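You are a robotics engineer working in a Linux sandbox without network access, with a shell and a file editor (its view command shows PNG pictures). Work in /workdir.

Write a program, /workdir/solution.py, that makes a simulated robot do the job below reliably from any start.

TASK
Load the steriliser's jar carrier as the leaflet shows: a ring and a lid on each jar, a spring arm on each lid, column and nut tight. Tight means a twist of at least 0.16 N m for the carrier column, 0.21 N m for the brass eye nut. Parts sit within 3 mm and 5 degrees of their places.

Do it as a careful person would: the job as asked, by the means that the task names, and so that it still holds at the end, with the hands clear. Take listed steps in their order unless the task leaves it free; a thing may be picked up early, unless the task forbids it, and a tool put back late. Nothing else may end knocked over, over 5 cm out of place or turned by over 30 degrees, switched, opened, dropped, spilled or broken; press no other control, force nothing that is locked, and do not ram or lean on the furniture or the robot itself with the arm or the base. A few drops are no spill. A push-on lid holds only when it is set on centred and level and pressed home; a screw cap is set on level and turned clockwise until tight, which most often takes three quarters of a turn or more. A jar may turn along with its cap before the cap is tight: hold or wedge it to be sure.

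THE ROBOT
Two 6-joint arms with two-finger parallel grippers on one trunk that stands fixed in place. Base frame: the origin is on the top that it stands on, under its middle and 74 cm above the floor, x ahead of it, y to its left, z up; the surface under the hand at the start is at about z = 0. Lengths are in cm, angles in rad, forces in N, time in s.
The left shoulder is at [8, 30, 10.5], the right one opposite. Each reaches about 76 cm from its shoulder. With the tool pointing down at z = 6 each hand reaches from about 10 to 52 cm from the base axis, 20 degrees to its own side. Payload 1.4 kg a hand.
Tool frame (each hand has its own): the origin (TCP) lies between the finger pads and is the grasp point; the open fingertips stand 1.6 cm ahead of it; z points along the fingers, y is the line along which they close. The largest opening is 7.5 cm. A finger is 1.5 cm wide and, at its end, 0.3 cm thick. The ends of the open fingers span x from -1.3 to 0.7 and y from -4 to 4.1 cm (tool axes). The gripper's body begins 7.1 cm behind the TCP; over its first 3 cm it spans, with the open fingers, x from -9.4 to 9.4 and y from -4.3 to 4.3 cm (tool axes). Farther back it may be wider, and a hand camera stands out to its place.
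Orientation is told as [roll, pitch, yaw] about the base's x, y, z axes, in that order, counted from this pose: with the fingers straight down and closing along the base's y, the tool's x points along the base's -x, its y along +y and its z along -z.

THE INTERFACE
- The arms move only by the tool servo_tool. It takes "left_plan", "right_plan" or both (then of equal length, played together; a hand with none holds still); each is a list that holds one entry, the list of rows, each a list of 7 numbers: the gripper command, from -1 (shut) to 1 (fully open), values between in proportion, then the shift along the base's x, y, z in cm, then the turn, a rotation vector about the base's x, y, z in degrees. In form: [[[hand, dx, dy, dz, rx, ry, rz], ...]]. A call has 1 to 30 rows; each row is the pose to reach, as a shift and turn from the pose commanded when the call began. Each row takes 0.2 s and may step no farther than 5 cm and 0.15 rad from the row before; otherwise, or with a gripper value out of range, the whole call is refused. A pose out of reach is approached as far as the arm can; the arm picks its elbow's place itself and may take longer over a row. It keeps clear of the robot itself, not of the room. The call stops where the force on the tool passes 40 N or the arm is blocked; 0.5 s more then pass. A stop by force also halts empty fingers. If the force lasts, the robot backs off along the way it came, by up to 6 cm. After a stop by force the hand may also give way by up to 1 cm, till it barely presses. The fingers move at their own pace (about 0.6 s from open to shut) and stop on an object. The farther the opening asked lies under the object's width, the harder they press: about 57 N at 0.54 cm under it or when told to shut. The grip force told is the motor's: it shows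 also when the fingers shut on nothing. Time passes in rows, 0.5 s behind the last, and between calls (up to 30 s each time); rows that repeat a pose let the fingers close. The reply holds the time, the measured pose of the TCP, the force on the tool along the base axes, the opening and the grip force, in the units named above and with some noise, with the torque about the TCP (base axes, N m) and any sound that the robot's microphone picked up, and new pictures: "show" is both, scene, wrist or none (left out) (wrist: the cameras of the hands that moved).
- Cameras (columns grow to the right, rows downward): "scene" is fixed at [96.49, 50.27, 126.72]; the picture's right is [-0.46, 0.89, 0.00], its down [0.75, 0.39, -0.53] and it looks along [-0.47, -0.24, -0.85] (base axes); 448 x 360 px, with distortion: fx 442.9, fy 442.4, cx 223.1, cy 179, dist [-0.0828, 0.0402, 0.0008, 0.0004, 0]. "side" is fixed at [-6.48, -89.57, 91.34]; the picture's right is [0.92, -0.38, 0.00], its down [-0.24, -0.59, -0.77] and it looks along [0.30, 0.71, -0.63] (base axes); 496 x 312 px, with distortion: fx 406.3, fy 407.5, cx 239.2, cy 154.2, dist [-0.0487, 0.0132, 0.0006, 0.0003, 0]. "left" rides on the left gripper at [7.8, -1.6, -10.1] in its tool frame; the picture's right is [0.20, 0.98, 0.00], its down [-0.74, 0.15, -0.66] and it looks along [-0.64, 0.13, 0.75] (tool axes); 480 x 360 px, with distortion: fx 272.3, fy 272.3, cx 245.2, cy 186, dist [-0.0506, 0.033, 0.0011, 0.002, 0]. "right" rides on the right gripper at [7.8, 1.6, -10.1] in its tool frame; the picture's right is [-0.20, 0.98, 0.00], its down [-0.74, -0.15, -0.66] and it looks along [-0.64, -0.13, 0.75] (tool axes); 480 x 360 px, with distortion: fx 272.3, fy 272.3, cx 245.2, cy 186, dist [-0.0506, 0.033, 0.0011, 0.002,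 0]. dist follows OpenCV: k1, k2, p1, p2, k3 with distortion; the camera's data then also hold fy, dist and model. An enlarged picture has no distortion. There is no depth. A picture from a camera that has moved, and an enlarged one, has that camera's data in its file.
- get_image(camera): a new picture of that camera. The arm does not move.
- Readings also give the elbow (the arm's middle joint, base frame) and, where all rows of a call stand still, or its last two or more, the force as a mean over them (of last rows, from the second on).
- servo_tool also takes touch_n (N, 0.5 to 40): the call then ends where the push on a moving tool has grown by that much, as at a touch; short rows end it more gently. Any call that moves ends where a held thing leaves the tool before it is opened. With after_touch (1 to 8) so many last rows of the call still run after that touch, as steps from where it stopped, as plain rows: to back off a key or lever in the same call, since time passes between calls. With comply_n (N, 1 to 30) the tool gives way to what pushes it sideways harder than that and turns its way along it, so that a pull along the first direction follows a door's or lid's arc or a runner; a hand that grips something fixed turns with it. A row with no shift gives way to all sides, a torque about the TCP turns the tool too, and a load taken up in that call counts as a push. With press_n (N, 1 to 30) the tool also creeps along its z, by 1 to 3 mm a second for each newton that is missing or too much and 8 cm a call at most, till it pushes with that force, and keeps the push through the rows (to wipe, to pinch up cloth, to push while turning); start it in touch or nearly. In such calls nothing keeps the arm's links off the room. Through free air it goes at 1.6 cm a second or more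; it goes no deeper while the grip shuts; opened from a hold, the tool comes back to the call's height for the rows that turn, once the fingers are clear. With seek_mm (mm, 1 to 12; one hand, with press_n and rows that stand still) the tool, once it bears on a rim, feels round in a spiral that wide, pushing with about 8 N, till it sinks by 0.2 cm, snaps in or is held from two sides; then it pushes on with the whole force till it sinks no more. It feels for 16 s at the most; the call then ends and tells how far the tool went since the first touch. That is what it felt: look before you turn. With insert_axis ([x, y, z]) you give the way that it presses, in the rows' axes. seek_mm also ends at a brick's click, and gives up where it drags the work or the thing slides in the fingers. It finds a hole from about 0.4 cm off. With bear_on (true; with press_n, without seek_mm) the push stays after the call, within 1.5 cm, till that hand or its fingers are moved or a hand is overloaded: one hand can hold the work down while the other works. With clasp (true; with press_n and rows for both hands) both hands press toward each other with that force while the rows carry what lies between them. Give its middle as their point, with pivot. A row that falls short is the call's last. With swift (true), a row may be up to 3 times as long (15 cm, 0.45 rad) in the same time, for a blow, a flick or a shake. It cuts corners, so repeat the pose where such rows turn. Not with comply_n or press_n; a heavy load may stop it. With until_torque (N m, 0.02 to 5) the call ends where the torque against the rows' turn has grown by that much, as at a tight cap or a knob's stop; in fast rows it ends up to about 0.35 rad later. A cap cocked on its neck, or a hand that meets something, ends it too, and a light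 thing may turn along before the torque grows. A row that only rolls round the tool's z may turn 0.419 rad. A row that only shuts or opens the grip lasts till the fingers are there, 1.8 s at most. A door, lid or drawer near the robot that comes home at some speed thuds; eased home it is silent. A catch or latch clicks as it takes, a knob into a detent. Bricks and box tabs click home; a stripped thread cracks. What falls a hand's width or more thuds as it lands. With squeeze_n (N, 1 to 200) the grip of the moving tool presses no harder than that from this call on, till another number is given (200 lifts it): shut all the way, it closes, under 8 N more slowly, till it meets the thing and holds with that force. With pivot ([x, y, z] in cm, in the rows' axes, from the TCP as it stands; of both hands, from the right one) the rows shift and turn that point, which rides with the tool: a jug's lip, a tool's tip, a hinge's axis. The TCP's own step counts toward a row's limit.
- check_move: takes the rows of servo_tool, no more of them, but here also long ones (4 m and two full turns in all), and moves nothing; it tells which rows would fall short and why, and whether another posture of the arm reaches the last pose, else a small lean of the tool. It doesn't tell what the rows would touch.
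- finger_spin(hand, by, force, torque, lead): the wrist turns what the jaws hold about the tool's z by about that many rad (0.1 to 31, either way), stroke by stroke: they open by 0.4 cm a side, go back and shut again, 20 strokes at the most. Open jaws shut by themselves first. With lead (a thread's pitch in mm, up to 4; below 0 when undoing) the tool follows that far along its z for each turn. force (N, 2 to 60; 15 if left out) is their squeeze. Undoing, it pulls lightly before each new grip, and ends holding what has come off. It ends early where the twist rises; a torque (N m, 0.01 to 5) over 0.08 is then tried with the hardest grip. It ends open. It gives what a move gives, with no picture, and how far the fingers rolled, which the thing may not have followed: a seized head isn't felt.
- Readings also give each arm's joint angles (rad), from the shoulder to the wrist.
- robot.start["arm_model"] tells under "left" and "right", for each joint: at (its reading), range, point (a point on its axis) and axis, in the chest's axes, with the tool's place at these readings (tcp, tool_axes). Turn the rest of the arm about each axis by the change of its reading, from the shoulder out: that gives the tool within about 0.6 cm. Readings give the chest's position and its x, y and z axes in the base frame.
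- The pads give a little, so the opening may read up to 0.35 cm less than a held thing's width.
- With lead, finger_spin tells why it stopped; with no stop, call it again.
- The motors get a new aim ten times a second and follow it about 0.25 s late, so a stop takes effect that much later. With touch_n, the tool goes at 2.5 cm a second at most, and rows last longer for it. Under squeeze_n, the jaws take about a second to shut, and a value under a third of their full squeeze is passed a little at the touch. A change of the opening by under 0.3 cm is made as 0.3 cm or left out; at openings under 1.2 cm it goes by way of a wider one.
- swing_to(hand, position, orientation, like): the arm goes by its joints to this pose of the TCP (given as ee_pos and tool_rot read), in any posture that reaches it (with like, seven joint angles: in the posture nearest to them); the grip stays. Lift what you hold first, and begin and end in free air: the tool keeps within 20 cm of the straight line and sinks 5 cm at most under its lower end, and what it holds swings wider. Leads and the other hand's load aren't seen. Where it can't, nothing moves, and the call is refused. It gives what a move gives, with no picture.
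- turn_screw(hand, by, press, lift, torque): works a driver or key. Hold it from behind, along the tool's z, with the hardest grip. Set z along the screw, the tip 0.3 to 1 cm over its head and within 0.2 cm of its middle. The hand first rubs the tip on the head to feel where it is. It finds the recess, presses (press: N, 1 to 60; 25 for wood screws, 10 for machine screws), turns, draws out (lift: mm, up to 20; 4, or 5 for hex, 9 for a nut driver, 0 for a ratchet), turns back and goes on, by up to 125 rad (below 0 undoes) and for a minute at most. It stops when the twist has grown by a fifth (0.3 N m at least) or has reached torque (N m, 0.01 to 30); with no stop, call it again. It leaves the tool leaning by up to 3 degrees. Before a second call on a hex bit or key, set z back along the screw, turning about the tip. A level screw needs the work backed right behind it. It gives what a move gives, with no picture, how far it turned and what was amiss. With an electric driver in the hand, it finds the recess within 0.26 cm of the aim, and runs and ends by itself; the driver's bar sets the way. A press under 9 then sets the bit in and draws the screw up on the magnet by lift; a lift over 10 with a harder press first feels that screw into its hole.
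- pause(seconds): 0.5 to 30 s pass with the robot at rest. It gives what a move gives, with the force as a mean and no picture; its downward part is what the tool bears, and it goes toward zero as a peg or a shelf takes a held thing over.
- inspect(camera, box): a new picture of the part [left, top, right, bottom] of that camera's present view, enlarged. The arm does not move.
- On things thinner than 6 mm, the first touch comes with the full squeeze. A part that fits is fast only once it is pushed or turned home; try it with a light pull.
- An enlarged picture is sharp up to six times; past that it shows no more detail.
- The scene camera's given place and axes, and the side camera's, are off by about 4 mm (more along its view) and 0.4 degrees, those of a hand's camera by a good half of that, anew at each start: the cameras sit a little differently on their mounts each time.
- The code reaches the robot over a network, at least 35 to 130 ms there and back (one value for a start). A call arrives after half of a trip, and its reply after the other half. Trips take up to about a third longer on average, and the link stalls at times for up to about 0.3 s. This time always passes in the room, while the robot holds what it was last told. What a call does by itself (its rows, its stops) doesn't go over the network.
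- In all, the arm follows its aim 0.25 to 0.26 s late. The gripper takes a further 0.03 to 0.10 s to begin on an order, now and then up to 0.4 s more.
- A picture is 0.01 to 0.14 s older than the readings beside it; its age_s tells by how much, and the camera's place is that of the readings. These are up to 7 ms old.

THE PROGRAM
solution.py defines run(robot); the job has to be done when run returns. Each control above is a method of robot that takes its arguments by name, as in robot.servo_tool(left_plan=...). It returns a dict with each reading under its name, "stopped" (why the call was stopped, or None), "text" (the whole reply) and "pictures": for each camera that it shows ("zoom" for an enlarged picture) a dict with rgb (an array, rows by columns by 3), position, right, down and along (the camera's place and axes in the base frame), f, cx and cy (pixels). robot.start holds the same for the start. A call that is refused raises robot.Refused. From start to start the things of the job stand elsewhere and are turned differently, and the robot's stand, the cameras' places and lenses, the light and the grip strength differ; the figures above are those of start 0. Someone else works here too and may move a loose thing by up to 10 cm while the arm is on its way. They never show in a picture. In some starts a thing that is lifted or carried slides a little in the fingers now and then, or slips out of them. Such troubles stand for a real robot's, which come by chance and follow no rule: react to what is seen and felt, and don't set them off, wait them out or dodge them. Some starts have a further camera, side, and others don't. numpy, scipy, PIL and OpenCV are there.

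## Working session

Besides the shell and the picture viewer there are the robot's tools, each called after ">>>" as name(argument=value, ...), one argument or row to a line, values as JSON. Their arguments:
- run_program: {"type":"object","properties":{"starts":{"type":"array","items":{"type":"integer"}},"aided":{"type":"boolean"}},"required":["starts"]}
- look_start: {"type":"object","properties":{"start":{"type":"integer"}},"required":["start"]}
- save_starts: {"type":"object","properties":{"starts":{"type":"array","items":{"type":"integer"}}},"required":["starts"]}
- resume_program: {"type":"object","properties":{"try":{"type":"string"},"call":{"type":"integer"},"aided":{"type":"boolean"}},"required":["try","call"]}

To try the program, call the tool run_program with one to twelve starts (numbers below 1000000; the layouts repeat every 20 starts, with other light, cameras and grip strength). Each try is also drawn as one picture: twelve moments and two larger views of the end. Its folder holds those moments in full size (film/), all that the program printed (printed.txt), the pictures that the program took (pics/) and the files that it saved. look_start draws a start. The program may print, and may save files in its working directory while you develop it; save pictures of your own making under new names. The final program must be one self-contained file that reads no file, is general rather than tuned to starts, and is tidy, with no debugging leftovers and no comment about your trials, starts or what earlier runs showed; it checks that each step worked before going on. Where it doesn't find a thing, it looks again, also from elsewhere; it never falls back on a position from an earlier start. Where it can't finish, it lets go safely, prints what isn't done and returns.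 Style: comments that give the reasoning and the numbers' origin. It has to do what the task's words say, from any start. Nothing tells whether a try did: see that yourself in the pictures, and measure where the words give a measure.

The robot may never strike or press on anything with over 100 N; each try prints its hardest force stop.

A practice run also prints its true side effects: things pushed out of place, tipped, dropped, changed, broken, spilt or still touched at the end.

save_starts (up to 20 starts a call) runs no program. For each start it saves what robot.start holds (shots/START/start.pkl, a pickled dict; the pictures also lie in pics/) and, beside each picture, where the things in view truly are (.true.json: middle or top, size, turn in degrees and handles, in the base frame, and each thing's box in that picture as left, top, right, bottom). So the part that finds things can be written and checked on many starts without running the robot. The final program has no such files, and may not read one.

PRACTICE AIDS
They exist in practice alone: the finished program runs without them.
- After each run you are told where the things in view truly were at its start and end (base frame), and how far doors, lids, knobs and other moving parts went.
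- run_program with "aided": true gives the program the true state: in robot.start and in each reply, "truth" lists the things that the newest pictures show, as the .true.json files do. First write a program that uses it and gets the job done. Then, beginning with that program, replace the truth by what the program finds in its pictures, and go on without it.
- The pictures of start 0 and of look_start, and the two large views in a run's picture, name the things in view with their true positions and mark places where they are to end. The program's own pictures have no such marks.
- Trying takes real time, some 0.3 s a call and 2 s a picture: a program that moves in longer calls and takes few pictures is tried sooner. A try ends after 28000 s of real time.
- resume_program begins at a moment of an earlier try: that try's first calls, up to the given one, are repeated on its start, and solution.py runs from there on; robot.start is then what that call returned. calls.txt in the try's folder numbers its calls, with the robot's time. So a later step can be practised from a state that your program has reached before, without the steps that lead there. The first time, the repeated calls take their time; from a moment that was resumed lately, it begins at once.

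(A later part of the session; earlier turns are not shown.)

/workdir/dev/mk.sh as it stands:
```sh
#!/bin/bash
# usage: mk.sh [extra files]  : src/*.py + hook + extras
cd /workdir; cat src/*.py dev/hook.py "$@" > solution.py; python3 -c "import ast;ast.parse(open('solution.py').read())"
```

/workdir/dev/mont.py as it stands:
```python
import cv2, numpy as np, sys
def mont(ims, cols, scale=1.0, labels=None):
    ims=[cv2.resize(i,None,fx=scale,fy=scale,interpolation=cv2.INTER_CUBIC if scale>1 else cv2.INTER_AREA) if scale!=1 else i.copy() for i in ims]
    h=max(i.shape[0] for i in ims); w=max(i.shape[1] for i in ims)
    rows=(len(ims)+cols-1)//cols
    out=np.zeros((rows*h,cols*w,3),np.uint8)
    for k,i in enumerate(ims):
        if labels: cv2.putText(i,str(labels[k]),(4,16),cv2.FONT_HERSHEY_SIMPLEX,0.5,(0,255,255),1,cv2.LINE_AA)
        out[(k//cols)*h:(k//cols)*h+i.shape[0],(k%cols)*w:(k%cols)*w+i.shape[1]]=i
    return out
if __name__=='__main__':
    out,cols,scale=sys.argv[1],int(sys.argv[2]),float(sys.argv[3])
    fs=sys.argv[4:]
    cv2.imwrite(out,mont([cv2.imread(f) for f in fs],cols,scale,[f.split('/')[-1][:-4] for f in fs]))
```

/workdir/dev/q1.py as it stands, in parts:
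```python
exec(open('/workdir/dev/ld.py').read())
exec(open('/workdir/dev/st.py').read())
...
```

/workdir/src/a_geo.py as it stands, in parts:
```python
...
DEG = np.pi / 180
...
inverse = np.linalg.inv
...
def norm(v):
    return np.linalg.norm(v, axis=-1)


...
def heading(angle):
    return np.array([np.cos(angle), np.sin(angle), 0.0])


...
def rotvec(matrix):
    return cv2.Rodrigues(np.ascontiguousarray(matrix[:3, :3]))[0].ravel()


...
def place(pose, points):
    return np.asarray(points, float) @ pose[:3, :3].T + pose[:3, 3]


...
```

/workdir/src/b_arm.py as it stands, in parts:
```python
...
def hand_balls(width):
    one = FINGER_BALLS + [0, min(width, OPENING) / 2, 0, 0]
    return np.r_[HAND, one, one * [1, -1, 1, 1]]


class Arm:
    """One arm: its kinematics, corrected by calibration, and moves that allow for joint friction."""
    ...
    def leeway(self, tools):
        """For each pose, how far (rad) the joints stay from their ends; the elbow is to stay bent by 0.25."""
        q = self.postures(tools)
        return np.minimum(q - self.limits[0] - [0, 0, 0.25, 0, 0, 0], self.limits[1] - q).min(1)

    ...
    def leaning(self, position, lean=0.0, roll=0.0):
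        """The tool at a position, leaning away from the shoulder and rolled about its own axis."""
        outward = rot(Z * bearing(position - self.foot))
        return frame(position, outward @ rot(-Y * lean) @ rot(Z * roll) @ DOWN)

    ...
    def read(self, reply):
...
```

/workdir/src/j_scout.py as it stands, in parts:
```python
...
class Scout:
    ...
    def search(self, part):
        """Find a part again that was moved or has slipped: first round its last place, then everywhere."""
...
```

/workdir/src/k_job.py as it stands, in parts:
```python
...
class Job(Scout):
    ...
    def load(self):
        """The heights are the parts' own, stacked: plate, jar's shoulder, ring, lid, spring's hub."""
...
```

View /workdir/v/a.png

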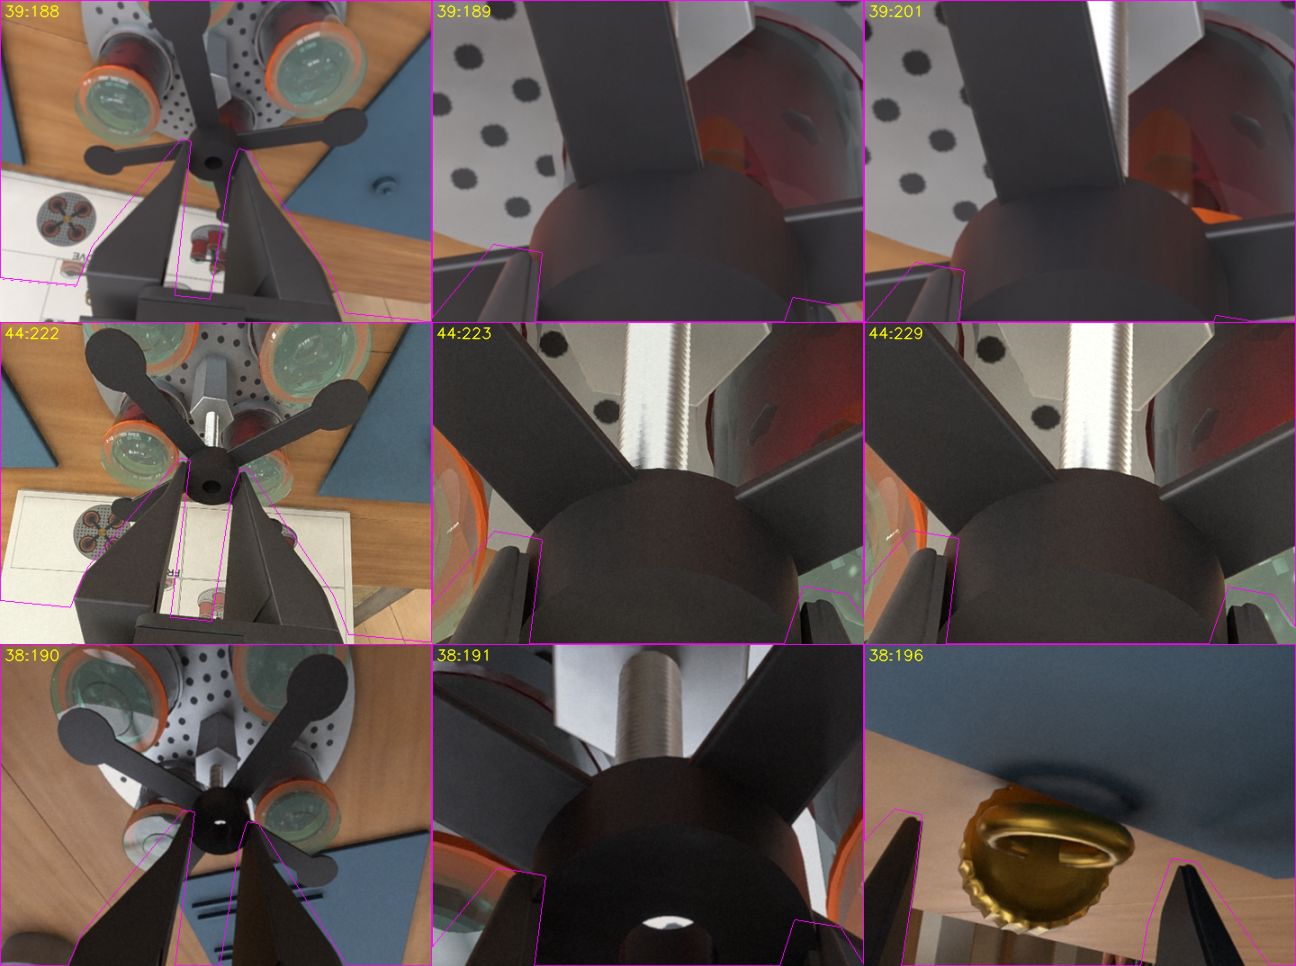

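```bash
cd /workdir; cat src/i_find.py; sed -n '1,169p' src/a_geo.py | grep -v '^$' | sed -n '1,140p'; cat dev/sub.py
```

```text
# ---------------------------------------------------------------- finding things

KINDS = (Ring, Lid, Nut, Jar, Spring, Column)


def hues(rgb):
    level = np.log(rgb.astype(np.float32) + 6)
    return np.stack([level[..., 0] - level[..., 1], level[..., 1] - level[..., 2], level.mean(-1)], -1)


def share(views, test, height, unless=None):
    """For each cell of the table, at a height, the share of the views that show a colour there, and their weight."""
    points, total, weight = Ground.points + height * Z, 0, 0
    for view in views:
        colours = np.moveaxis(hues(cv2.GaussianBlur(view.rgb, (0, 0), 0.7)) - view.grey, -1, 0)
        pixels, sight = view.pixels(points), view.pose[:3, 3] - points
        counts = view.sees(pixels) * (sight @ view.pose[:3, 2] < 0) * (30 / norm(sight)) ** 2
        if unless is not None:
            counts = counts * (1 - view.sample(unless(*colours).astype(np.float32), pixels))
        total, weight = total + counts * view.sample(test(*colours).astype(np.float32), pixels), weight + counts
    return total / (weight + 0.05), weight


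def disc(radius):
    return cv2.getStructuringElement(cv2.MORPH_ELLIPSE, (2 * round(radius / Ground.step) + 1,) * 2)


def map_ground(views, plate, feet):
    """The mats are the large blue patches; tall is what is large and neither table nor mat in nearly all views."""
    points = Ground.points
    on_plate = norm(flat(points - plate.middle)) < Plate.radius + 1
    blue = lambda red, yellow, light: (red < -0.1) & (yellow < -0.06)
    wood = lambda red, yellow, light: (red > 0.15) & (yellow > 0.2)
    patches = ((share(views, blue, MAT_TOP, Jar.coloured)[0] > 0.45) & ~on_plate).astype(np.uint8)
    patches = cv2.morphologyEx(cv2.morphologyEx(patches, cv2.MORPH_OPEN, disc(1)), cv2.MORPH_CLOSE, disc(1.5))
    mats = np.zeros_like(patches)
    for outline in cv2.findContours(patches, cv2.RETR_EXTERNAL, cv2.CHAIN_APPROX_NONE)[0]:
        if cv2.contourArea(outline) * Ground.step ** 2 > 150:
            cv2.fillConvexPoly(mats, (16 * cv2.boxPoints(cv2.minAreaRect(outline))).round().astype(np.int32), 1, shift=4)
    table, weight = share(views, wood, 0, Jar.coloured)
    by_robot = (points[..., 0] < 11) & (np.min([np.abs(points[..., 1] - y) for y in (0, *feet[:, 1])], 0) < 13)
    clear = ((table > 0.5) | (mats > 0) | on_plate) & ~by_robot
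    other = ((table < 0.2) & (weight > 0.2) & ~clear & (points[..., 0] > 11)).astype(np.uint8)
    tall = cv2.morphologyEx(cv2.morphologyEx(other, cv2.MORPH_CLOSE, disc(1.5)), cv2.MORPH_OPEN, disc(4)) > 0
    # Small things on the table are parts, which are kept track of by themselves.
    clear = cv2.morphologyEx(clear.astype(np.uint8), cv2.MORPH_CLOSE, disc(4)) > 0
    return Ground(mats > 0, tall, clear & ~tall)


def candidates(kind, views, heights, allowed):
    """Places where the views show a patch of a part's colour and shape, the best first."""
    side = np.arange(-10, 10.1, Ground.step)
    offsets = np.stack(np.broadcast_arrays(side[:, None], side, 0), -1)
    shapes = {}
    for spin in spins(24)[:12]:
        inside = kind.covers(*np.moveaxis(place(spin, offsets)[..., :2], -1, 0)).astype(np.uint8)
        around = cv2.dilate(inside, disc(2)) - cv2.dilate(inside, disc(1))
        shapes[inside.tobytes()] = inside / inside.sum() - 0.7 * around / around.sum()
    fits = []
    for height in heights:
        colour = share(views, kind.coloured, height)[0]
        # Seen at a slant, a tall part leaves a streak; the blur puts the peak in its middle.
        fit = np.max([cv2.filter2D(colour, -1, shape) for shape in shapes.values()], 0)
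        fits.append(cv2.GaussianBlur(fit, (0, 0), 3 if kind is Jar else 0.5) * allowed)
    best, found = np.max(fits, 0), []
    while best.max() > 0.15 and len(found) < kind.count + 3:
        cell = np.unravel_index(best.argmax(), best.shape)
        found.append((best[cell], Ground.points[cell] + Z * heights[np.argmax([fit[cell] for fit in fits])]))
        best[norm(Ground.points - Ground.points[cell]) < 3.5] = 0
    return found


def best_fit(kind, poses, views, doubt):
    """Fit a part from each of these poses, roughly; then the likeliest three in earnest."""
    if len(poses) > 3:
        rough = [fit_edges(kind, pose, views, doubt, (0.9, 0.6, 0.35, 0.2)) for pose in poses]
        poses = [pose for pose, _ in sorted(rough, key=lambda fit: -fit[1])[:3]]
    return max((fit_edges(kind, pose, views, doubt) for pose in poses), key=lambda fit: fit[1])


def identify(kind, point, views):
    """The pose of a part whose main body lies about at a point, and how well it agrees with the views."""
    def worth(view):
        shown = view.sees(view.pixels(point + circle(kind.radius + 0.5, 0, 12))).mean()
        return (shown ** 3 * view.focal[0] / norm(view.pose[:3, 3] - point)
                * ((point - view.pose[:3, 3]) @ view.pose[:3, 2] > 0))

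    bulk = kind(np.eye(4)).bulk
    poses = [frame(point - rotation @ bulk, rotation) for rotation in kind.attitudes()]
    views, doubt = sorted(views, key=worth)[-3:], [0.7] * 3 + [0.15] * 3
    fits = [best_fit(kind, group, views, doubt) for lies in (False, True)
            if (group := [pose for pose in poses if kind(pose).lies == lies])]
    # A jar's filling looks much the same standing or lying, and a jar lies only after a mishap.
    return max(fits, key=lambda fit: fit[1] * (0.7 if kind is Jar and kind(fit[0]).lies else 1))


def detect(kind, views, room, wanted, heights):
    """Up to so many parts of a kind that the views show and the room doesn't know of yet."""
    ground = room.ground
    # The leaflet has pictures of the parts, and the robot's own foot plates are grey.
    allowed = (ground.to_tall > -1.5) & (ground.to_clear < 1)
    found = []
    for strength, point in candidates(kind, views, heights, allowed):
        if all(part.distance(point) > 0.3 or not isinstance(part, kind) for part in room.parts):
            pose, score = identify(kind, point, views)
            if score > 0.75 * kind.sure:
                found.append((score + strength / 2, kind(pose)))
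    parts = []
    for _, part in sorted(found, key=lambda each: -each[0]):
        if len(parts) < wanted and all(norm(part.bulk - other.bulk) > 2.5 + 2 * (kind is Jar)
                                       for other in parts + room.parts if isinstance(other, kind)):
            parts.append(part)
    return parts
import itertools
import cv2
import numpy as np
from scipy.optimize import least_squares
from scipy.sparse.csgraph import dijkstra
from scipy.spatial import cKDTree
from scipy.spatial.transform import Rotation
X, Y, Z = np.eye(3)
DEG = np.pi / 180
DOWN = np.diag([-1.0, 1.0, -1.0])  # the tool's axes at roll = pitch = yaw = 0
inverse = np.linalg.inv
class Failed(Exception):
    """A step could not be done; the text says which."""
class Lost(Failed):
    """A part is not where it was thought to be: it was moved, or it slipped from the fingers."""
    def __init__(self, part):
        super().__init__(f"the {part.name} is not where it was")
        self.part = part
# ---------------------------------------------------------------- geometry
def norm(v):
    return np.linalg.norm(v, axis=-1)
def unit(v):
    return v / np.maximum(norm(v), 1e-12)[..., None]
def cross(a, b):
    return a[..., [1, 2, 0]] * b[..., [2, 0, 1]] - a[..., [2, 0, 1]] * b[..., [1, 2, 0]]
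def flat(v):
    return v * [1, 1, 0]
def heading(angle):
    return np.array([np.cos(angle), np.sin(angle), 0.0])
def bearing(v):
    return np.arctan2(v[1], v[0])
def wrap(angle, period=2 * np.pi):
    return (angle + period / 2) % period - period / 2
def between(a, b):
    return np.arctan2(norm(cross(a, b)), a @ b)
def rot(vector):
    return cv2.Rodrigues(np.asarray(vector, float))[0]
def rotvec(matrix):
    return cv2.Rodrigues(np.ascontiguousarray(matrix[:3, :3]))[0].ravel()
def swing(a, b):
    """The shortest rotation that takes direction a to direction b."""
    return rot(unit(cross(a, b)) * between(a, b))
def frame(position=(0, 0, 0), rotation=np.eye(3)):
    pose = np.eye(4)
    pose[:3, :3], pose[:3, 3] = rotation, position
    return pose
def place(pose, points):
    return np.asarray(points, float) @ pose[:3, :3].T + pose[:3, 3]
def shifted(pose, shift):
    return frame(pose[:3, 3] + shift, pose[:3, :3])
def turned(pose, rotation, pivot):
    return frame(pivot - rotation @ pivot, rotation) @ pose
def drawn_back(tools, back, up=0.0):
    """Tool poses moved back along their own z, and upward."""
    tools = np.array(tools)
    tools[..., :3, 3] += up * Z - back * tools[..., :3, 2]
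    return tools
def along(pose, axis, position):
    """The pose with its z swung onto an axis by the shortest way, at a new position."""
    return frame(position, swing(pose[:3, 2], axis) @ pose[:3, :3])
def spins(count):
    return np.array([frame(rotation=rot(Z * 2 * np.pi * i / count)) for i in range(count)])
def nudged(pose, step):
    """The pose after a small shift and turn (6 numbers) in its own axes."""
    return pose @ frame(step[:3], rot(step[3:6]))
def blend(a, b, share):
    turn = rot(rotvec(b[:3, :3] @ a[:3, :3].T) * share)
    return frame(a[:3, 3] + (b[:3, 3] - a[:3, 3]) * share, turn @ a[:3, :3])
def circle(radius, height, count=48):
    angle = (np.arange(count) + 0.5) * 2 * np.pi / count
    return np.c_[radius * np.cos(angle), radius * np.sin(angle), np.full(count, height)]
class View:
    """A picture, freed of lens distortion, with the pose of its camera."""
    def __init__(self, picture):
        self.focal = np.array([picture["f"], picture.get("fy", picture["f"])])
        self.centre = np.array([picture["cx"], picture["cy"]])
        self.rgb = np.ascontiguousarray(picture["rgb"])
        if "dist" in picture:
            lens = np.diag([*self.focal, 1.0])
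            lens[:2, 2] = self.centre
            maps = cv2.initUndistortRectifyMap(lens, np.asarray(picture["dist"], float), None, lens,
                                               self.rgb.shape[1::-1], cv2.CV_32FC1)
            self.rgb = cv2.remap(self.rgb, *maps, cv2.INTER_CUBIC, borderMode=cv2.BORDER_REPLICATE)
        axes = np.c_[picture["right"], picture["down"], picture["along"]]
        self.pose = frame(picture["position"], Rotation.from_matrix(axes).as_matrix())
        self.size = np.array(self.rgb.shape[1::-1])
        self.free = np.ones(self.rgb.shape[:2], np.uint8)  # 0 where the hand hides the room
        self.slopes = {}
    def pixels(self, points, pose=None):
        local = place(inverse(self.pose if pose is None else pose), points)
        return local[..., :2] / np.maximum(local[..., 2:], 0.1) * self.focal + self.centre
    def rays(self, pixels, pose=None):
        local = (np.asarray(pixels, float) - self.centre) / self.focal
        local = np.concatenate([local, np.ones_like(local[..., :1])], -1)
        return local @ (self.pose if pose is None else pose)[:3, :3].T
    def at_height(self, pixels, height, pose=None):
        rays, eye = self.rays(pixels, pose), (self.pose if pose is None else pose)[:3, 3]
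        return eye + rays * ((height - eye[2]) / np.minimum(rays[..., 2:], -1e-3))
    def sample(self, image, pixels, mode=cv2.INTER_LINEAR):
        grid = np.asarray(pixels, np.float32)
        values = cv2.remap(image, grid.reshape(-1, grid.shape[-2], 2), None, mode)
        return values.reshape(grid.shape[:-1] + image.shape[2:])
    def sees(self, pixels):
        return self.sample(self.free, pixels, cv2.INTER_NEAREST) > 0
    def from_above(self, middle, half, step):
        """The level square round a point as seen from above: colours, what of it shows, points."""
        side = np.arange(-half, half + step / 2, step)
        points = np.stack(np.broadcast_arrays(middle[0] + side[None], middle[1] + side[:, None], middle[2]), -1)
        pixels = self.pixels(points)
        return self.sample(self.rgb, pixels), self.sees(pixels), points
def sub(f,a,b,n=1):
    f='/workdir/src/'+[x for x in __import__('os').listdir('/workdir/src') if x.startswith(f)][0]
    s=open(f).read(); assert s.count(a)>=1,(f,a); open(f,'w').write(s.replace(a,b) if n==0 else s.replace(a,b,n))
def between(f,a,b,new):
    f='/workdir/src/'+[x for x in __import__('os').listdir('/workdir/src') if x.startswith(f)][0]
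    s=open(f).read(); i=s.index(a); j=s.index(b,i) if b else len(s); open(f,'w').write(s[:i]+new+s[j:])
```

```bash
cd /workdir; cp -r src bak/src4; cat > dev/x2.py <<'E'

def run(robot):
    out=[]
    for side in ('left','right'):
        arm=Arm(robot,side); start=arm.told
        for d,lean,roll,h in itertools.product((-90,-45,0,60) if side=='left' else (0,80),(-25,0,20,40),(0,55,-55,100),(2.5,8)):
            tools=[arm.leaning(arm.foot+r*heading(d*DEG)+h*Z,lean*DEG,roll*DEG) for r in range(30,5,-1)]
            rows=[[1,*(p[:3,3]-start[:3,3]),*rotvec(p@inverse(start))/DEG] for p in tools]
            try: r=robot.check_move(**{side+'_plan':[np.array(rows).tolist()]}); t=r['text']
            except robot.Refused as e: t='REFUSED '+str(e)
            out.append((side,d,lean,roll,h,t))
    pickle.dump(out,open('probe.pkl','wb')); print(out[10])
E
bash dev/mk.sh dev/x2.py
```

```text
(no output)
```

>>> run_program(
  starts=[42],
  aided=true,
)

```text
start 42: the program ran to its end; ended at 20 s after 192 calls; force stops 0; side effects: none; picture: runs/036_start42/film.png
truly, at the start (base frame, cm): round carrier base middle [36.0, 18.6, 1.0], turned -170.0 degrees; small cherry jar middle [27.8, 58.0, 4.3], turned -85.0 degrees; rubber jar ring middle [26.8, -1.0, 1.8], turned -90.0 degrees; glass jar lid middle [35.8, -10.5, 1.5], turned -90.0 degrees; small cherry jar middle [25.9, 42.5, 4.3], turned 98.0 degrees; rubber jar ring middle [26.8, -10.5, 1.8], turned -90.0 degrees; glass jar lid middle [36.8, -26.3, 1.2], turned 70.0 degrees; small cherry jar middle [34.9, 59.7, 4.3], turned -85.0 degrees; rubber jar ring middle [26.8, -20.0, 1.8], turned -90.0 degrees; glass jar lid middle [44.8, -1.0, 1.5], turned -90.0 degrees; small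 cherry jar middle [50.0, 62.5, 4.0], turned 126.0 degrees; rubber jar ring middle [35.8, -1.0, 1.8], turned -90.0 degrees; glass jar lid middle [44.8, -10.5, 1.5], turned -90.0 degrees; four-armed lid spring middle [42.5, 40.3, 1.5], turned 88.0 degrees; carrier column middle [24.4, 38.0, 2.3], turned 86.0 degrees; brass eye nut middle [61.3, -7.9, 1.4], turned -106.0 degrees
truly, at the end (base frame, cm): round carrier base middle [36.0, 18.6, 1.0], turned -170.0 degrees; small cherry jar middle [27.8, 58.0, 4.3], turned -85.0 degrees; rubber jar ring middle [26.8, -1.0, 1.8], turned -90.0 degrees; glass jar lid middle [35.8, -10.5, 1.5], turned -90.0 degrees; small cherry jar middle [25.9, 42.5, 4.3], turned 98.0 degrees; rubber jar ring middle [26.8, -10.5, 1.8], turned -90.0 degrees; glass jar lid middle [36.8, -26.3, 1.2], turned 70.0 degrees; small cherry jar middle [34.9, 59.7, 4.3], turned -85.0 degrees; rubber jar ring middle [26.8, -20.0, 1.8], turned -90.0 degrees; glass jar lid middle [44.8, -1.0, 1.5], turned -90.0 degrees; small cherry jar middle [50.0, 62.5, 4.0], turned 126.0 degrees; rubber jar ring middle [35.8, -1.0, 1.8], turned -90.0 degrees; glass jar lid middle [44.8, -10.5, 1.5], turned -90.0 degrees; four-armed lid spring middle [42.5, 40.3, 1.5], turned 88.0 degrees; carrier column middle [24.4, 38.0, 2.3], turned 86.0 degrees; brass eye nut middle [61.3, -7.9, 1.4], turned -106.0 degrees
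('left', -90, 0, 55, 2.5, "left hand would fall short: row 1, 2, 3, 4, 5, 6, 7, 8, 9, 10, 11, 12, 13, 14, 15, 16, 17, 18, 19, 20, 21, 22, 23, 24, 25 (row 1: the arm would meet the robot's body; short by 3.0 cm and 0.035 rad; no clear posture reaches the last pose from here)")
```

```bash
cd /workdir; cat > dev/q2.py <<'E'
exec(open('/workdir/dev/ld.py').read())
import re
out=pickle.load(open('runs/036_start42/probe.pkl','rb'))
class R: start=pickle.load(open('shots/2/start.pkl','rb'))
arms={s:Arm(R,s) for s in('left','right')}
for side,d,lean,roll,h,t in out:
    a=arms[side]
    m=re.search(r'row (\d+): ([^;]*)',t)
    if not m: print(side,d,lean,roll,h,t[:60]); continue
    i=int(m.group(1)); r=31-i
    tool=a.leaning(a.foot+r*heading(d*DEG)+h*Z,lean*DEG,roll*DEG)
    b=hand_balls(7.5); p=place(tool,b[:,:3])
    own=norm(p-a.foot-Z*np.clip(p[:,2:],0,11))-b[:,3]; pole=norm(p[:,:2])-b[:,3]
    if 'body' in m.group(2) or 'itself' in m.group(2): print(side[0],d,lean,roll,h,'r',r,m.group(2)[14:],'own %.1f'%own.min(),p[own.argmin()]-a.foot,own.argmin(),'pole %.1f'%pole.min(),'lee %.2f'%a.leeway(tool[None])[0])
print(set(re.sub(r'[\d.]+','',re.search(r'row (\d+): ([^;]*)',o[-1]).group(2)) for o in out if re.search(r'row (\d+): ([^;]*)',o[-1])))
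E
python3 dev/q2.py | sed 's/  */ /g; s/\[ /[/g; s/ \]/]/g' | awk '{ if ($1=="l" && ($2==0|| $2==-90) || $1!="l" && $1!="r" || ($1=="r" && $2==80)) print }' | head -110
```

```text
l -90 -25 0 2.5 r 30 meet the robot's body own 25.7 [-1.6 -27.28 15.13] 9 pole 1.3 lee 0.07
l -90 -25 55 2.5 r 30 meet the robot's body own 26.1 [1.86 -26.22 2.72] 16 pole -0.9 lee 0.09
l -90 -25 -55 2.5 r 30 meet the robot's body own 26.1 [-1.86 -26.22 2.72] 40 pole -0.4 lee 0.09
l -90 -25 100 2.5 r 25 meet the robot's body own 20.6 [-0.19 -20.8 2.91] 15 pole 0.2 lee 0.20
l -90 0 0 2.5 r 30 meet the robot's body own 20.4 [-1.6 -22.2 12.8] 9 pole -0.1 lee 0.57
l -90 0 0 8 r 30 meet the robot's body own 21.5 [-1.6 -22.2 18.3] 9 pole -0.1 lee 0.36
l -90 0 55 2.5 r 30 meet the robot's body own 23.0 [-5.47 -24.22 12.8] 10 pole 1.5 lee 0.59
l -90 0 55 8 r 28 meet the robot's body own 22.1 [-5.47 -22.22 18.3] 10 pole 3.1 lee 0.39
l -90 0 -55 2.5 r 30 meet the robot's body own 23.0 [5.47 -24.22 12.8] 9 pole -0.8 lee 0.59
l -90 0 -55 8 r 30 meet the robot's body own 24.0 [5.47 -24.22 18.3] 9 pole -0.8 lee 0.37
l -90 0 100 2.5 r 30 meet the robot's body own 23.3 [4.83 -24.07 9.3] 36 pole 0.1 lee 0.46
l -90 0 100 8 r 30 meet the robot's body own 23.6 [4.83 -24.07 14.8] 36 pole 0.1 lee 0.39
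l -90 20 0 2.5 r 30 meet the robot's body own 17.3 [-1.6 -19.15 9.51] 9 pole -0.1 lee 0.86
l -90 20 0 8 r 30 meet the robot's body own 17.7 [-1.6 -19.15 15.01] 9 pole -0.1 lee 0.75
l -90 20 55 2.5 r 30 meet the robot's body own 19.8 [-5.47 -21.04 10.2] 10 pole 2.8 lee 0.78
l -90 20 55 8 r 28 meet the robot's body own 18.5 [-5.47 -19.04 15.7] 10 pole 2.3 lee 0.76
l -90 20 -55 2.5 r 30 meet the robot's body own 19.8 [5.47 -21.04 10.2] 9 pole -2.3 lee 0.78
l -90 20 -55 8 r 30 meet the robot's body own 20.3 [5.47 -21.04 15.7] 9 pole -2.3 lee 0.77
l -90 20 100 2.5 r 30 meet the robot's body own 21.1 [4.33 -23.57 17.93] 13 pole -0.3 lee 0.49
l -90 20 100 8 r 30 meet the robot's body own 21.4 [4.83 -22.1 12.36] 36 pole -0.3 lee 0.49
l -90 40 0 2.5 r 30 meet the robot's body own 15.6 [-1.6 -17.4 5.38] 9 pole -0.2 lee 0.50
l -90 40 0 8 r 30 meet the robot's body own 15.6 [-1.6 -17.4 10.88] 9 pole -0.2 lee 0.66
l -90 40 55 2.5 r 30 meet the robot's body own 17.8 [-5.47 -18.95 6.67] 10 pole 2.5 lee 0.43
l -90 40 55 8 r 28 meet the robot's body own 15.9 [-5.47 -16.95 12.17] 10 pole 2.9 lee 0.54
l -90 40 -55 2.5 r 30 meet the robot's body own 17.8 [5.47 -18.95 6.67] 9 pole -0.4 lee 0.43
l -90 40 -55 8 r 30 meet the robot's body own 17.9 [5.47 -18.95 12.17] 9 pole -0.4 lee 0.59
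l -90 40 100 2.5 r 20 meet the robot's body own 6.6 [4.33 -8.68 14.8] 13 pole 8.5 lee 0.09
l -90 40 100 8 r 30 meet the robot's body own 17.5 [4.33 -18.68 20.3] 13 pole 2.7 lee 0.46
l 0 -25 0 2.5 r 10 meet the robot's body own 6.6 [7.28 -1.6 15.13] 9 pole 29.4 lee 0.38
l 0 -25 55 2.5 r 8 meet the robot's body own 4.4 [4.22 1.86 2.72] 16 pole 25.6 lee 0.34
l 0 -25 -55 2.5 r 8 meet the robot's body own 4.4 [4.22 -1.86 2.72] 40 pole 25.5 lee 0.34
l 0 -25 100 2.5 r 9 meet the robot's body own 4.6 [4.8 -0.19 2.91] 15 pole 27.3 lee 0.27
l 0 0 0 2.5 r 15 meet the robot's body own 5.7 [7.2 -1.6 12.8] 9 pole 29.4 lee 0.60
l 0 0 0 8 r 12 meet the robot's body own 6.7 [4.2 -1.6 18.3] 9 pole 28.3 lee 0.31
l 0 0 55 2.5 r 11 meet the robot's body own 5.9 [5.22 -5.47 12.8] 10 pole 24.7 lee 0.47
l 0 0 55 8 r 10 meet the robot's body own 6.1 [6.33 2.69 11.6] 30 pole 24.2 lee 0.23
l 0 0 -55 2.5 r 11 meet the robot's body own 5.9 [5.22 5.47 12.8] 9 pole 25.7 lee 0.47
l 0 0 -55 8 r 10 meet the robot's body own 6.1 [6.33 -2.69 11.6] 54 pole 25.0 lee 0.23
l 0 0 100 2.5 r 13 meet the robot's body own 6.6 [7.53 2.25 9.3] 37 pole 27.0 lee 0.44
l 0 0 100 8 r 12 meet the robot's body own 6.3 [6.86 1.5 13.2] 33 pole 26.4 lee 0.21
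l 0 20 0 2.5 r 19 meet the robot's body own 6.4 [8.15 -1.6 9.51] 9 pole 29.8 lee 0.49
l 0 20 0 8 r 17 meet the robot's body own 5.6 [6.15 -1.6 15.01] 9 pole 29.0 lee 0.58
l 0 20 55 2.5 r 12 meet the robot's body own 4.4 [3.04 -5.47 10.2] 10 pole 23.5 lee 0.31
l 0 20 55 8 r 12 meet the robot's body own 5.9 [3.04 -5.47 15.7] 10 pole 23.5 lee 0.38
l 0 20 -55 2.5 r 13 meet the robot's body own 4.9 [4.04 5.47 10.2] 9 pole 25.4 lee 0.33
l 0 20 -55 8 r 13 meet the robot's body own 6.4 [4.04 5.47 15.7] 9 pole 25.4 lee 0.42
l 0 20 100 2.5 r 13 meet the robot's body own 4.7 [5.96 -0.33 7.17] 38 pole 24.9 lee 0.26
l 0 20 100 8 r 14 meet the robot's body own 5.8 [6.53 2.25 12.52] 37 pole 25.5 lee 0.38
l 0 40 0 2.5 r 19 meet the robot's body own 4.7 [6.4 -1.6 5.38] 9 pole 29.1 lee 0.22
l 0 40 0 8 r 21 meet the robot's body own 6.7 [8.4 -1.6 10.88] 9 pole 29.9 lee 0.47
l 0 40 55 2.5 r 14 meet the robot's body own 4.3 [5.39 -2.87 9.64] 11 pole 23.3 lee 0.16
l 0 40 55 8 r 14 meet the robot's body own 4.4 [2.95 -5.47 12.17] 10 pole 23.3 lee 0.38
l 0 40 -55 2.5 r 17 meet the robot's body own 6.2 [5.95 5.47 6.67] 9 pole 24.3 lee 0.16
l 0 40 -55 8 r 14 meet the robot's body own 4.4 [2.95 5.47 12.17] 9 pole 22.7 lee 0.38
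l 0 40 100 2.5 r 18 meet the robot's body own 5.0 [6.68 4.33 14.8] 13 pole 26.1 lee 0.08
l 0 40 100 8 r 15 meet the robot's body own 5.5 [6.78 -0.33 9.98] 38 pole 24.3 lee 0.31
r 80 -25 0 2.5 r 22 meet the robot's body own 17.9 [1.77 19.27 15.13] 10 pole 4.9 lee 0.25
r 80 -25 55 2.5 r 29 meet the robot's body own 25.1 [2.55 25.16 2.72] 16 pole 2.9 lee 0.11
r 80 -25 -55 2.5 r 13 meet the robot's body own 9.2 [3.43 8.75 2.72] 40 pole 11.0 lee 0.34
r 80 0 0 2.5 r 15 meet the robot's body own 5.7 [-0.33 7.37 12.8] 10 pole 6.7 lee 0.60
r 80 0 0 8 r 12 meet the robot's body own 6.7 [-0.85 4.41 18.3] 10 pole 8.9 lee 0.31
r 80 0 55 2.5 r 30 meet the robot's body own 23.0 [9.59 22.9 12.8] 10 pole 1.4 lee 0.59
r 80 0 55 8 r 29 meet the robot's body own 23.0 [9.42 21.91 18.3] 10 pole 0.6 lee 0.38
r 80 0 -55 2.5 r 13 meet the robot's body own 7.3 [-4.14 8.06 12.8] 9 pole 12.9 lee 0.52
r 80 0 -55 8 r 10 meet the robot's body own 6.1 [3.75 5.77 11.6] 54 pole 15.3 lee 0.24
r 80 20 0 2.5 r 19 meet the robot's body own 6.4 [2.99 7.75 9.51] 9 pole 6.0 lee 0.49
r 80 20 0 8 r 17 meet the robot's body own 5.6 [2.64 5.78 15.01] 9 pole 7.3 lee 0.58
r 80 20 55 2.5 r 30 meet the robot's body own 19.8 [9.04 19.77 10.2] 10 pole 0.1 lee 0.78
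r 80 20 55 8 r 30 meet the robot's body own 20.3 [9.04 19.77 15.7] 10 pole 0.1 lee 0.77
r 80 20 -55 2.5 r 15 meet the robot's body own 6.3 [-4.34 6.9 10.2] 9 pole 13.1 lee 0.36
r 80 20 -55 8 r 13 meet the robot's body own 6.4 [-4.69 4.93 15.7] 9 pole 14.7 lee 0.42
r 80 40 0 2.5 r 26 meet the robot's body own 11.6 [0.75 13.48 5.38] 10 pole 4.9 lee 0.38
r 80 40 0 8 r 21 meet the robot's body own 6.7 [-0.12 8.55 10.88] 10 pole 6.9 lee 0.47
r 80 40 55 2.5 r 30 meet the robot's body own 17.8 [8.68 17.71 6.67] 10 pole 1.5 lee 0.43
r 80 40 55 8 r 30 meet the robot's body own 17.9 [8.68 17.71 12.17] 10 pole 1.5 lee 0.59
r 80 40 -55 2.5 r 17 meet the robot's body own 6.2 [-4.36 6.81 6.67] 9 pole 11.7 lee 0.16
r 80 40 -55 8 r 14 meet the robot's body own 4.4 [-4.88 3.85 12.17] 9 pole 13.9 lee 0.38
{'joint at its end ( is at the shoulder)', "the arm would meet the robot's body"}
```

```bash
cd /workdir; cat dev/fake.py dev/fk.sh
```

```text
# kinematic check of the planning, without vision or physics
exec(open('/workdir/dev/b7.py').read().split('if __na'+'me__')[0])
import traceback
LOG=[]
def send(self,aims,**o):
    for a in aims: assert np.all(a>self.limits[0]-.03) and np.all(a<self.limits[1]+.03),a
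    self.aim=aims[-1].copy(); self.q=self.aim-self.bias(self.aim); N[0]+=1; self.torque=np.array([0,0,.5*(N[0]%40>25)])
    w=(self.grip+1)/2*7.5; self.width=max(w,TARGET[0].width) if w==0 else w
    return True
N=[0]; TARGET=[None]
Arm.send=send; Arm.learn_friction=lambda *a:None
Scout.observe=lambda s,a,p,*k:(TARGET.__setitem__(0,p),True)[1]
Scout.observe_loaded=Scout.observe_plate=lambda *a:None
def wrap_(name,fmt):
    f=getattr(Job,name)
    def g(s,*a):
        t=time.time(); r=f(s,*a); LOG.append(fmt(r,*a)+('(%.0fs)'%(time.time()-t) if time.time()-t>8 else '')); return r
    setattr(Job,name,g)
wrap_('take',lambda r,a,p,g:'%s%s%d%s'%(a.side[0].upper(),p.name[-3:],between(-g[:3,2],Z)/DEG,'' if a.held else '!'))
wrap_('set_down',lambda r,a,g:'v'); wrap_('lower',lambda r,a,s:'.' if r else 'FAIL'); wrap_('hook',lambda r,a,s:'.' if r else 'FAIL')
_st=Job.stroke
def st(s,a,seat): r=_st(s,a,seat); TARGET[0]=seat.part; (LOG[-1].startswith('str') or LOG.append('str%d'%len(r))); return r
Job.stroke=st
def fake(run):
    job,T,W,vs=setup(run); J=Job.__new__(Job); J.__dict__.update(job.__dict__); J.arms=J.left,J.right; J.loaded=[]; J.random=np.random.default_rng(0); J.parked=set()
    room=J.room=Room(J.arms); room.unknown=0; room.ground=map_ground(vs,job.plate,np.array([job.left.foot,job.right.foot])); room.parts=[job.plate]
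    for k in KINDS_:
        ps=detect(k,vs,room,k.count,[k.level])
        for t in [t for t in T if kind_of(t['name']) is k]:
            c=place(W,np.array(t['centre'])); p=min(ps,key=lambda p:norm(p.middle-c)); R=p.pose[:3,:3]
            if t['tilt']<1 and k not in(Nut,Column): R=swing(p.axis,Z)@R
            if k is Nut: R=swing(p.axis,unit(flat(p.axis)))@R
            room.parts.append(k(frame(c-R[:,2]*k.height/2,R)))
    LOG.clear(); t=time.time(); N[0]=0
    try: J.load(); res='OK'
    except Failed as e: res='FAILED %s'%e
    except Exception: traceback.print_exc(); res='CRASH'
    print(run[4:],res,'%d calls %.0fs'%(N[0],time.time()-t),' '.join(LOG),flush=True); return J
if __name__=='__main__':
    for run in sys.argv[1:]: fake(run)
cd /workdir; ls -d runs/030* runs/031* | sed 's/runs.//' | xargs -P2 -n1 python3 -W ignore dev/fake.py 2>&1 | tail -${1:-40}
```

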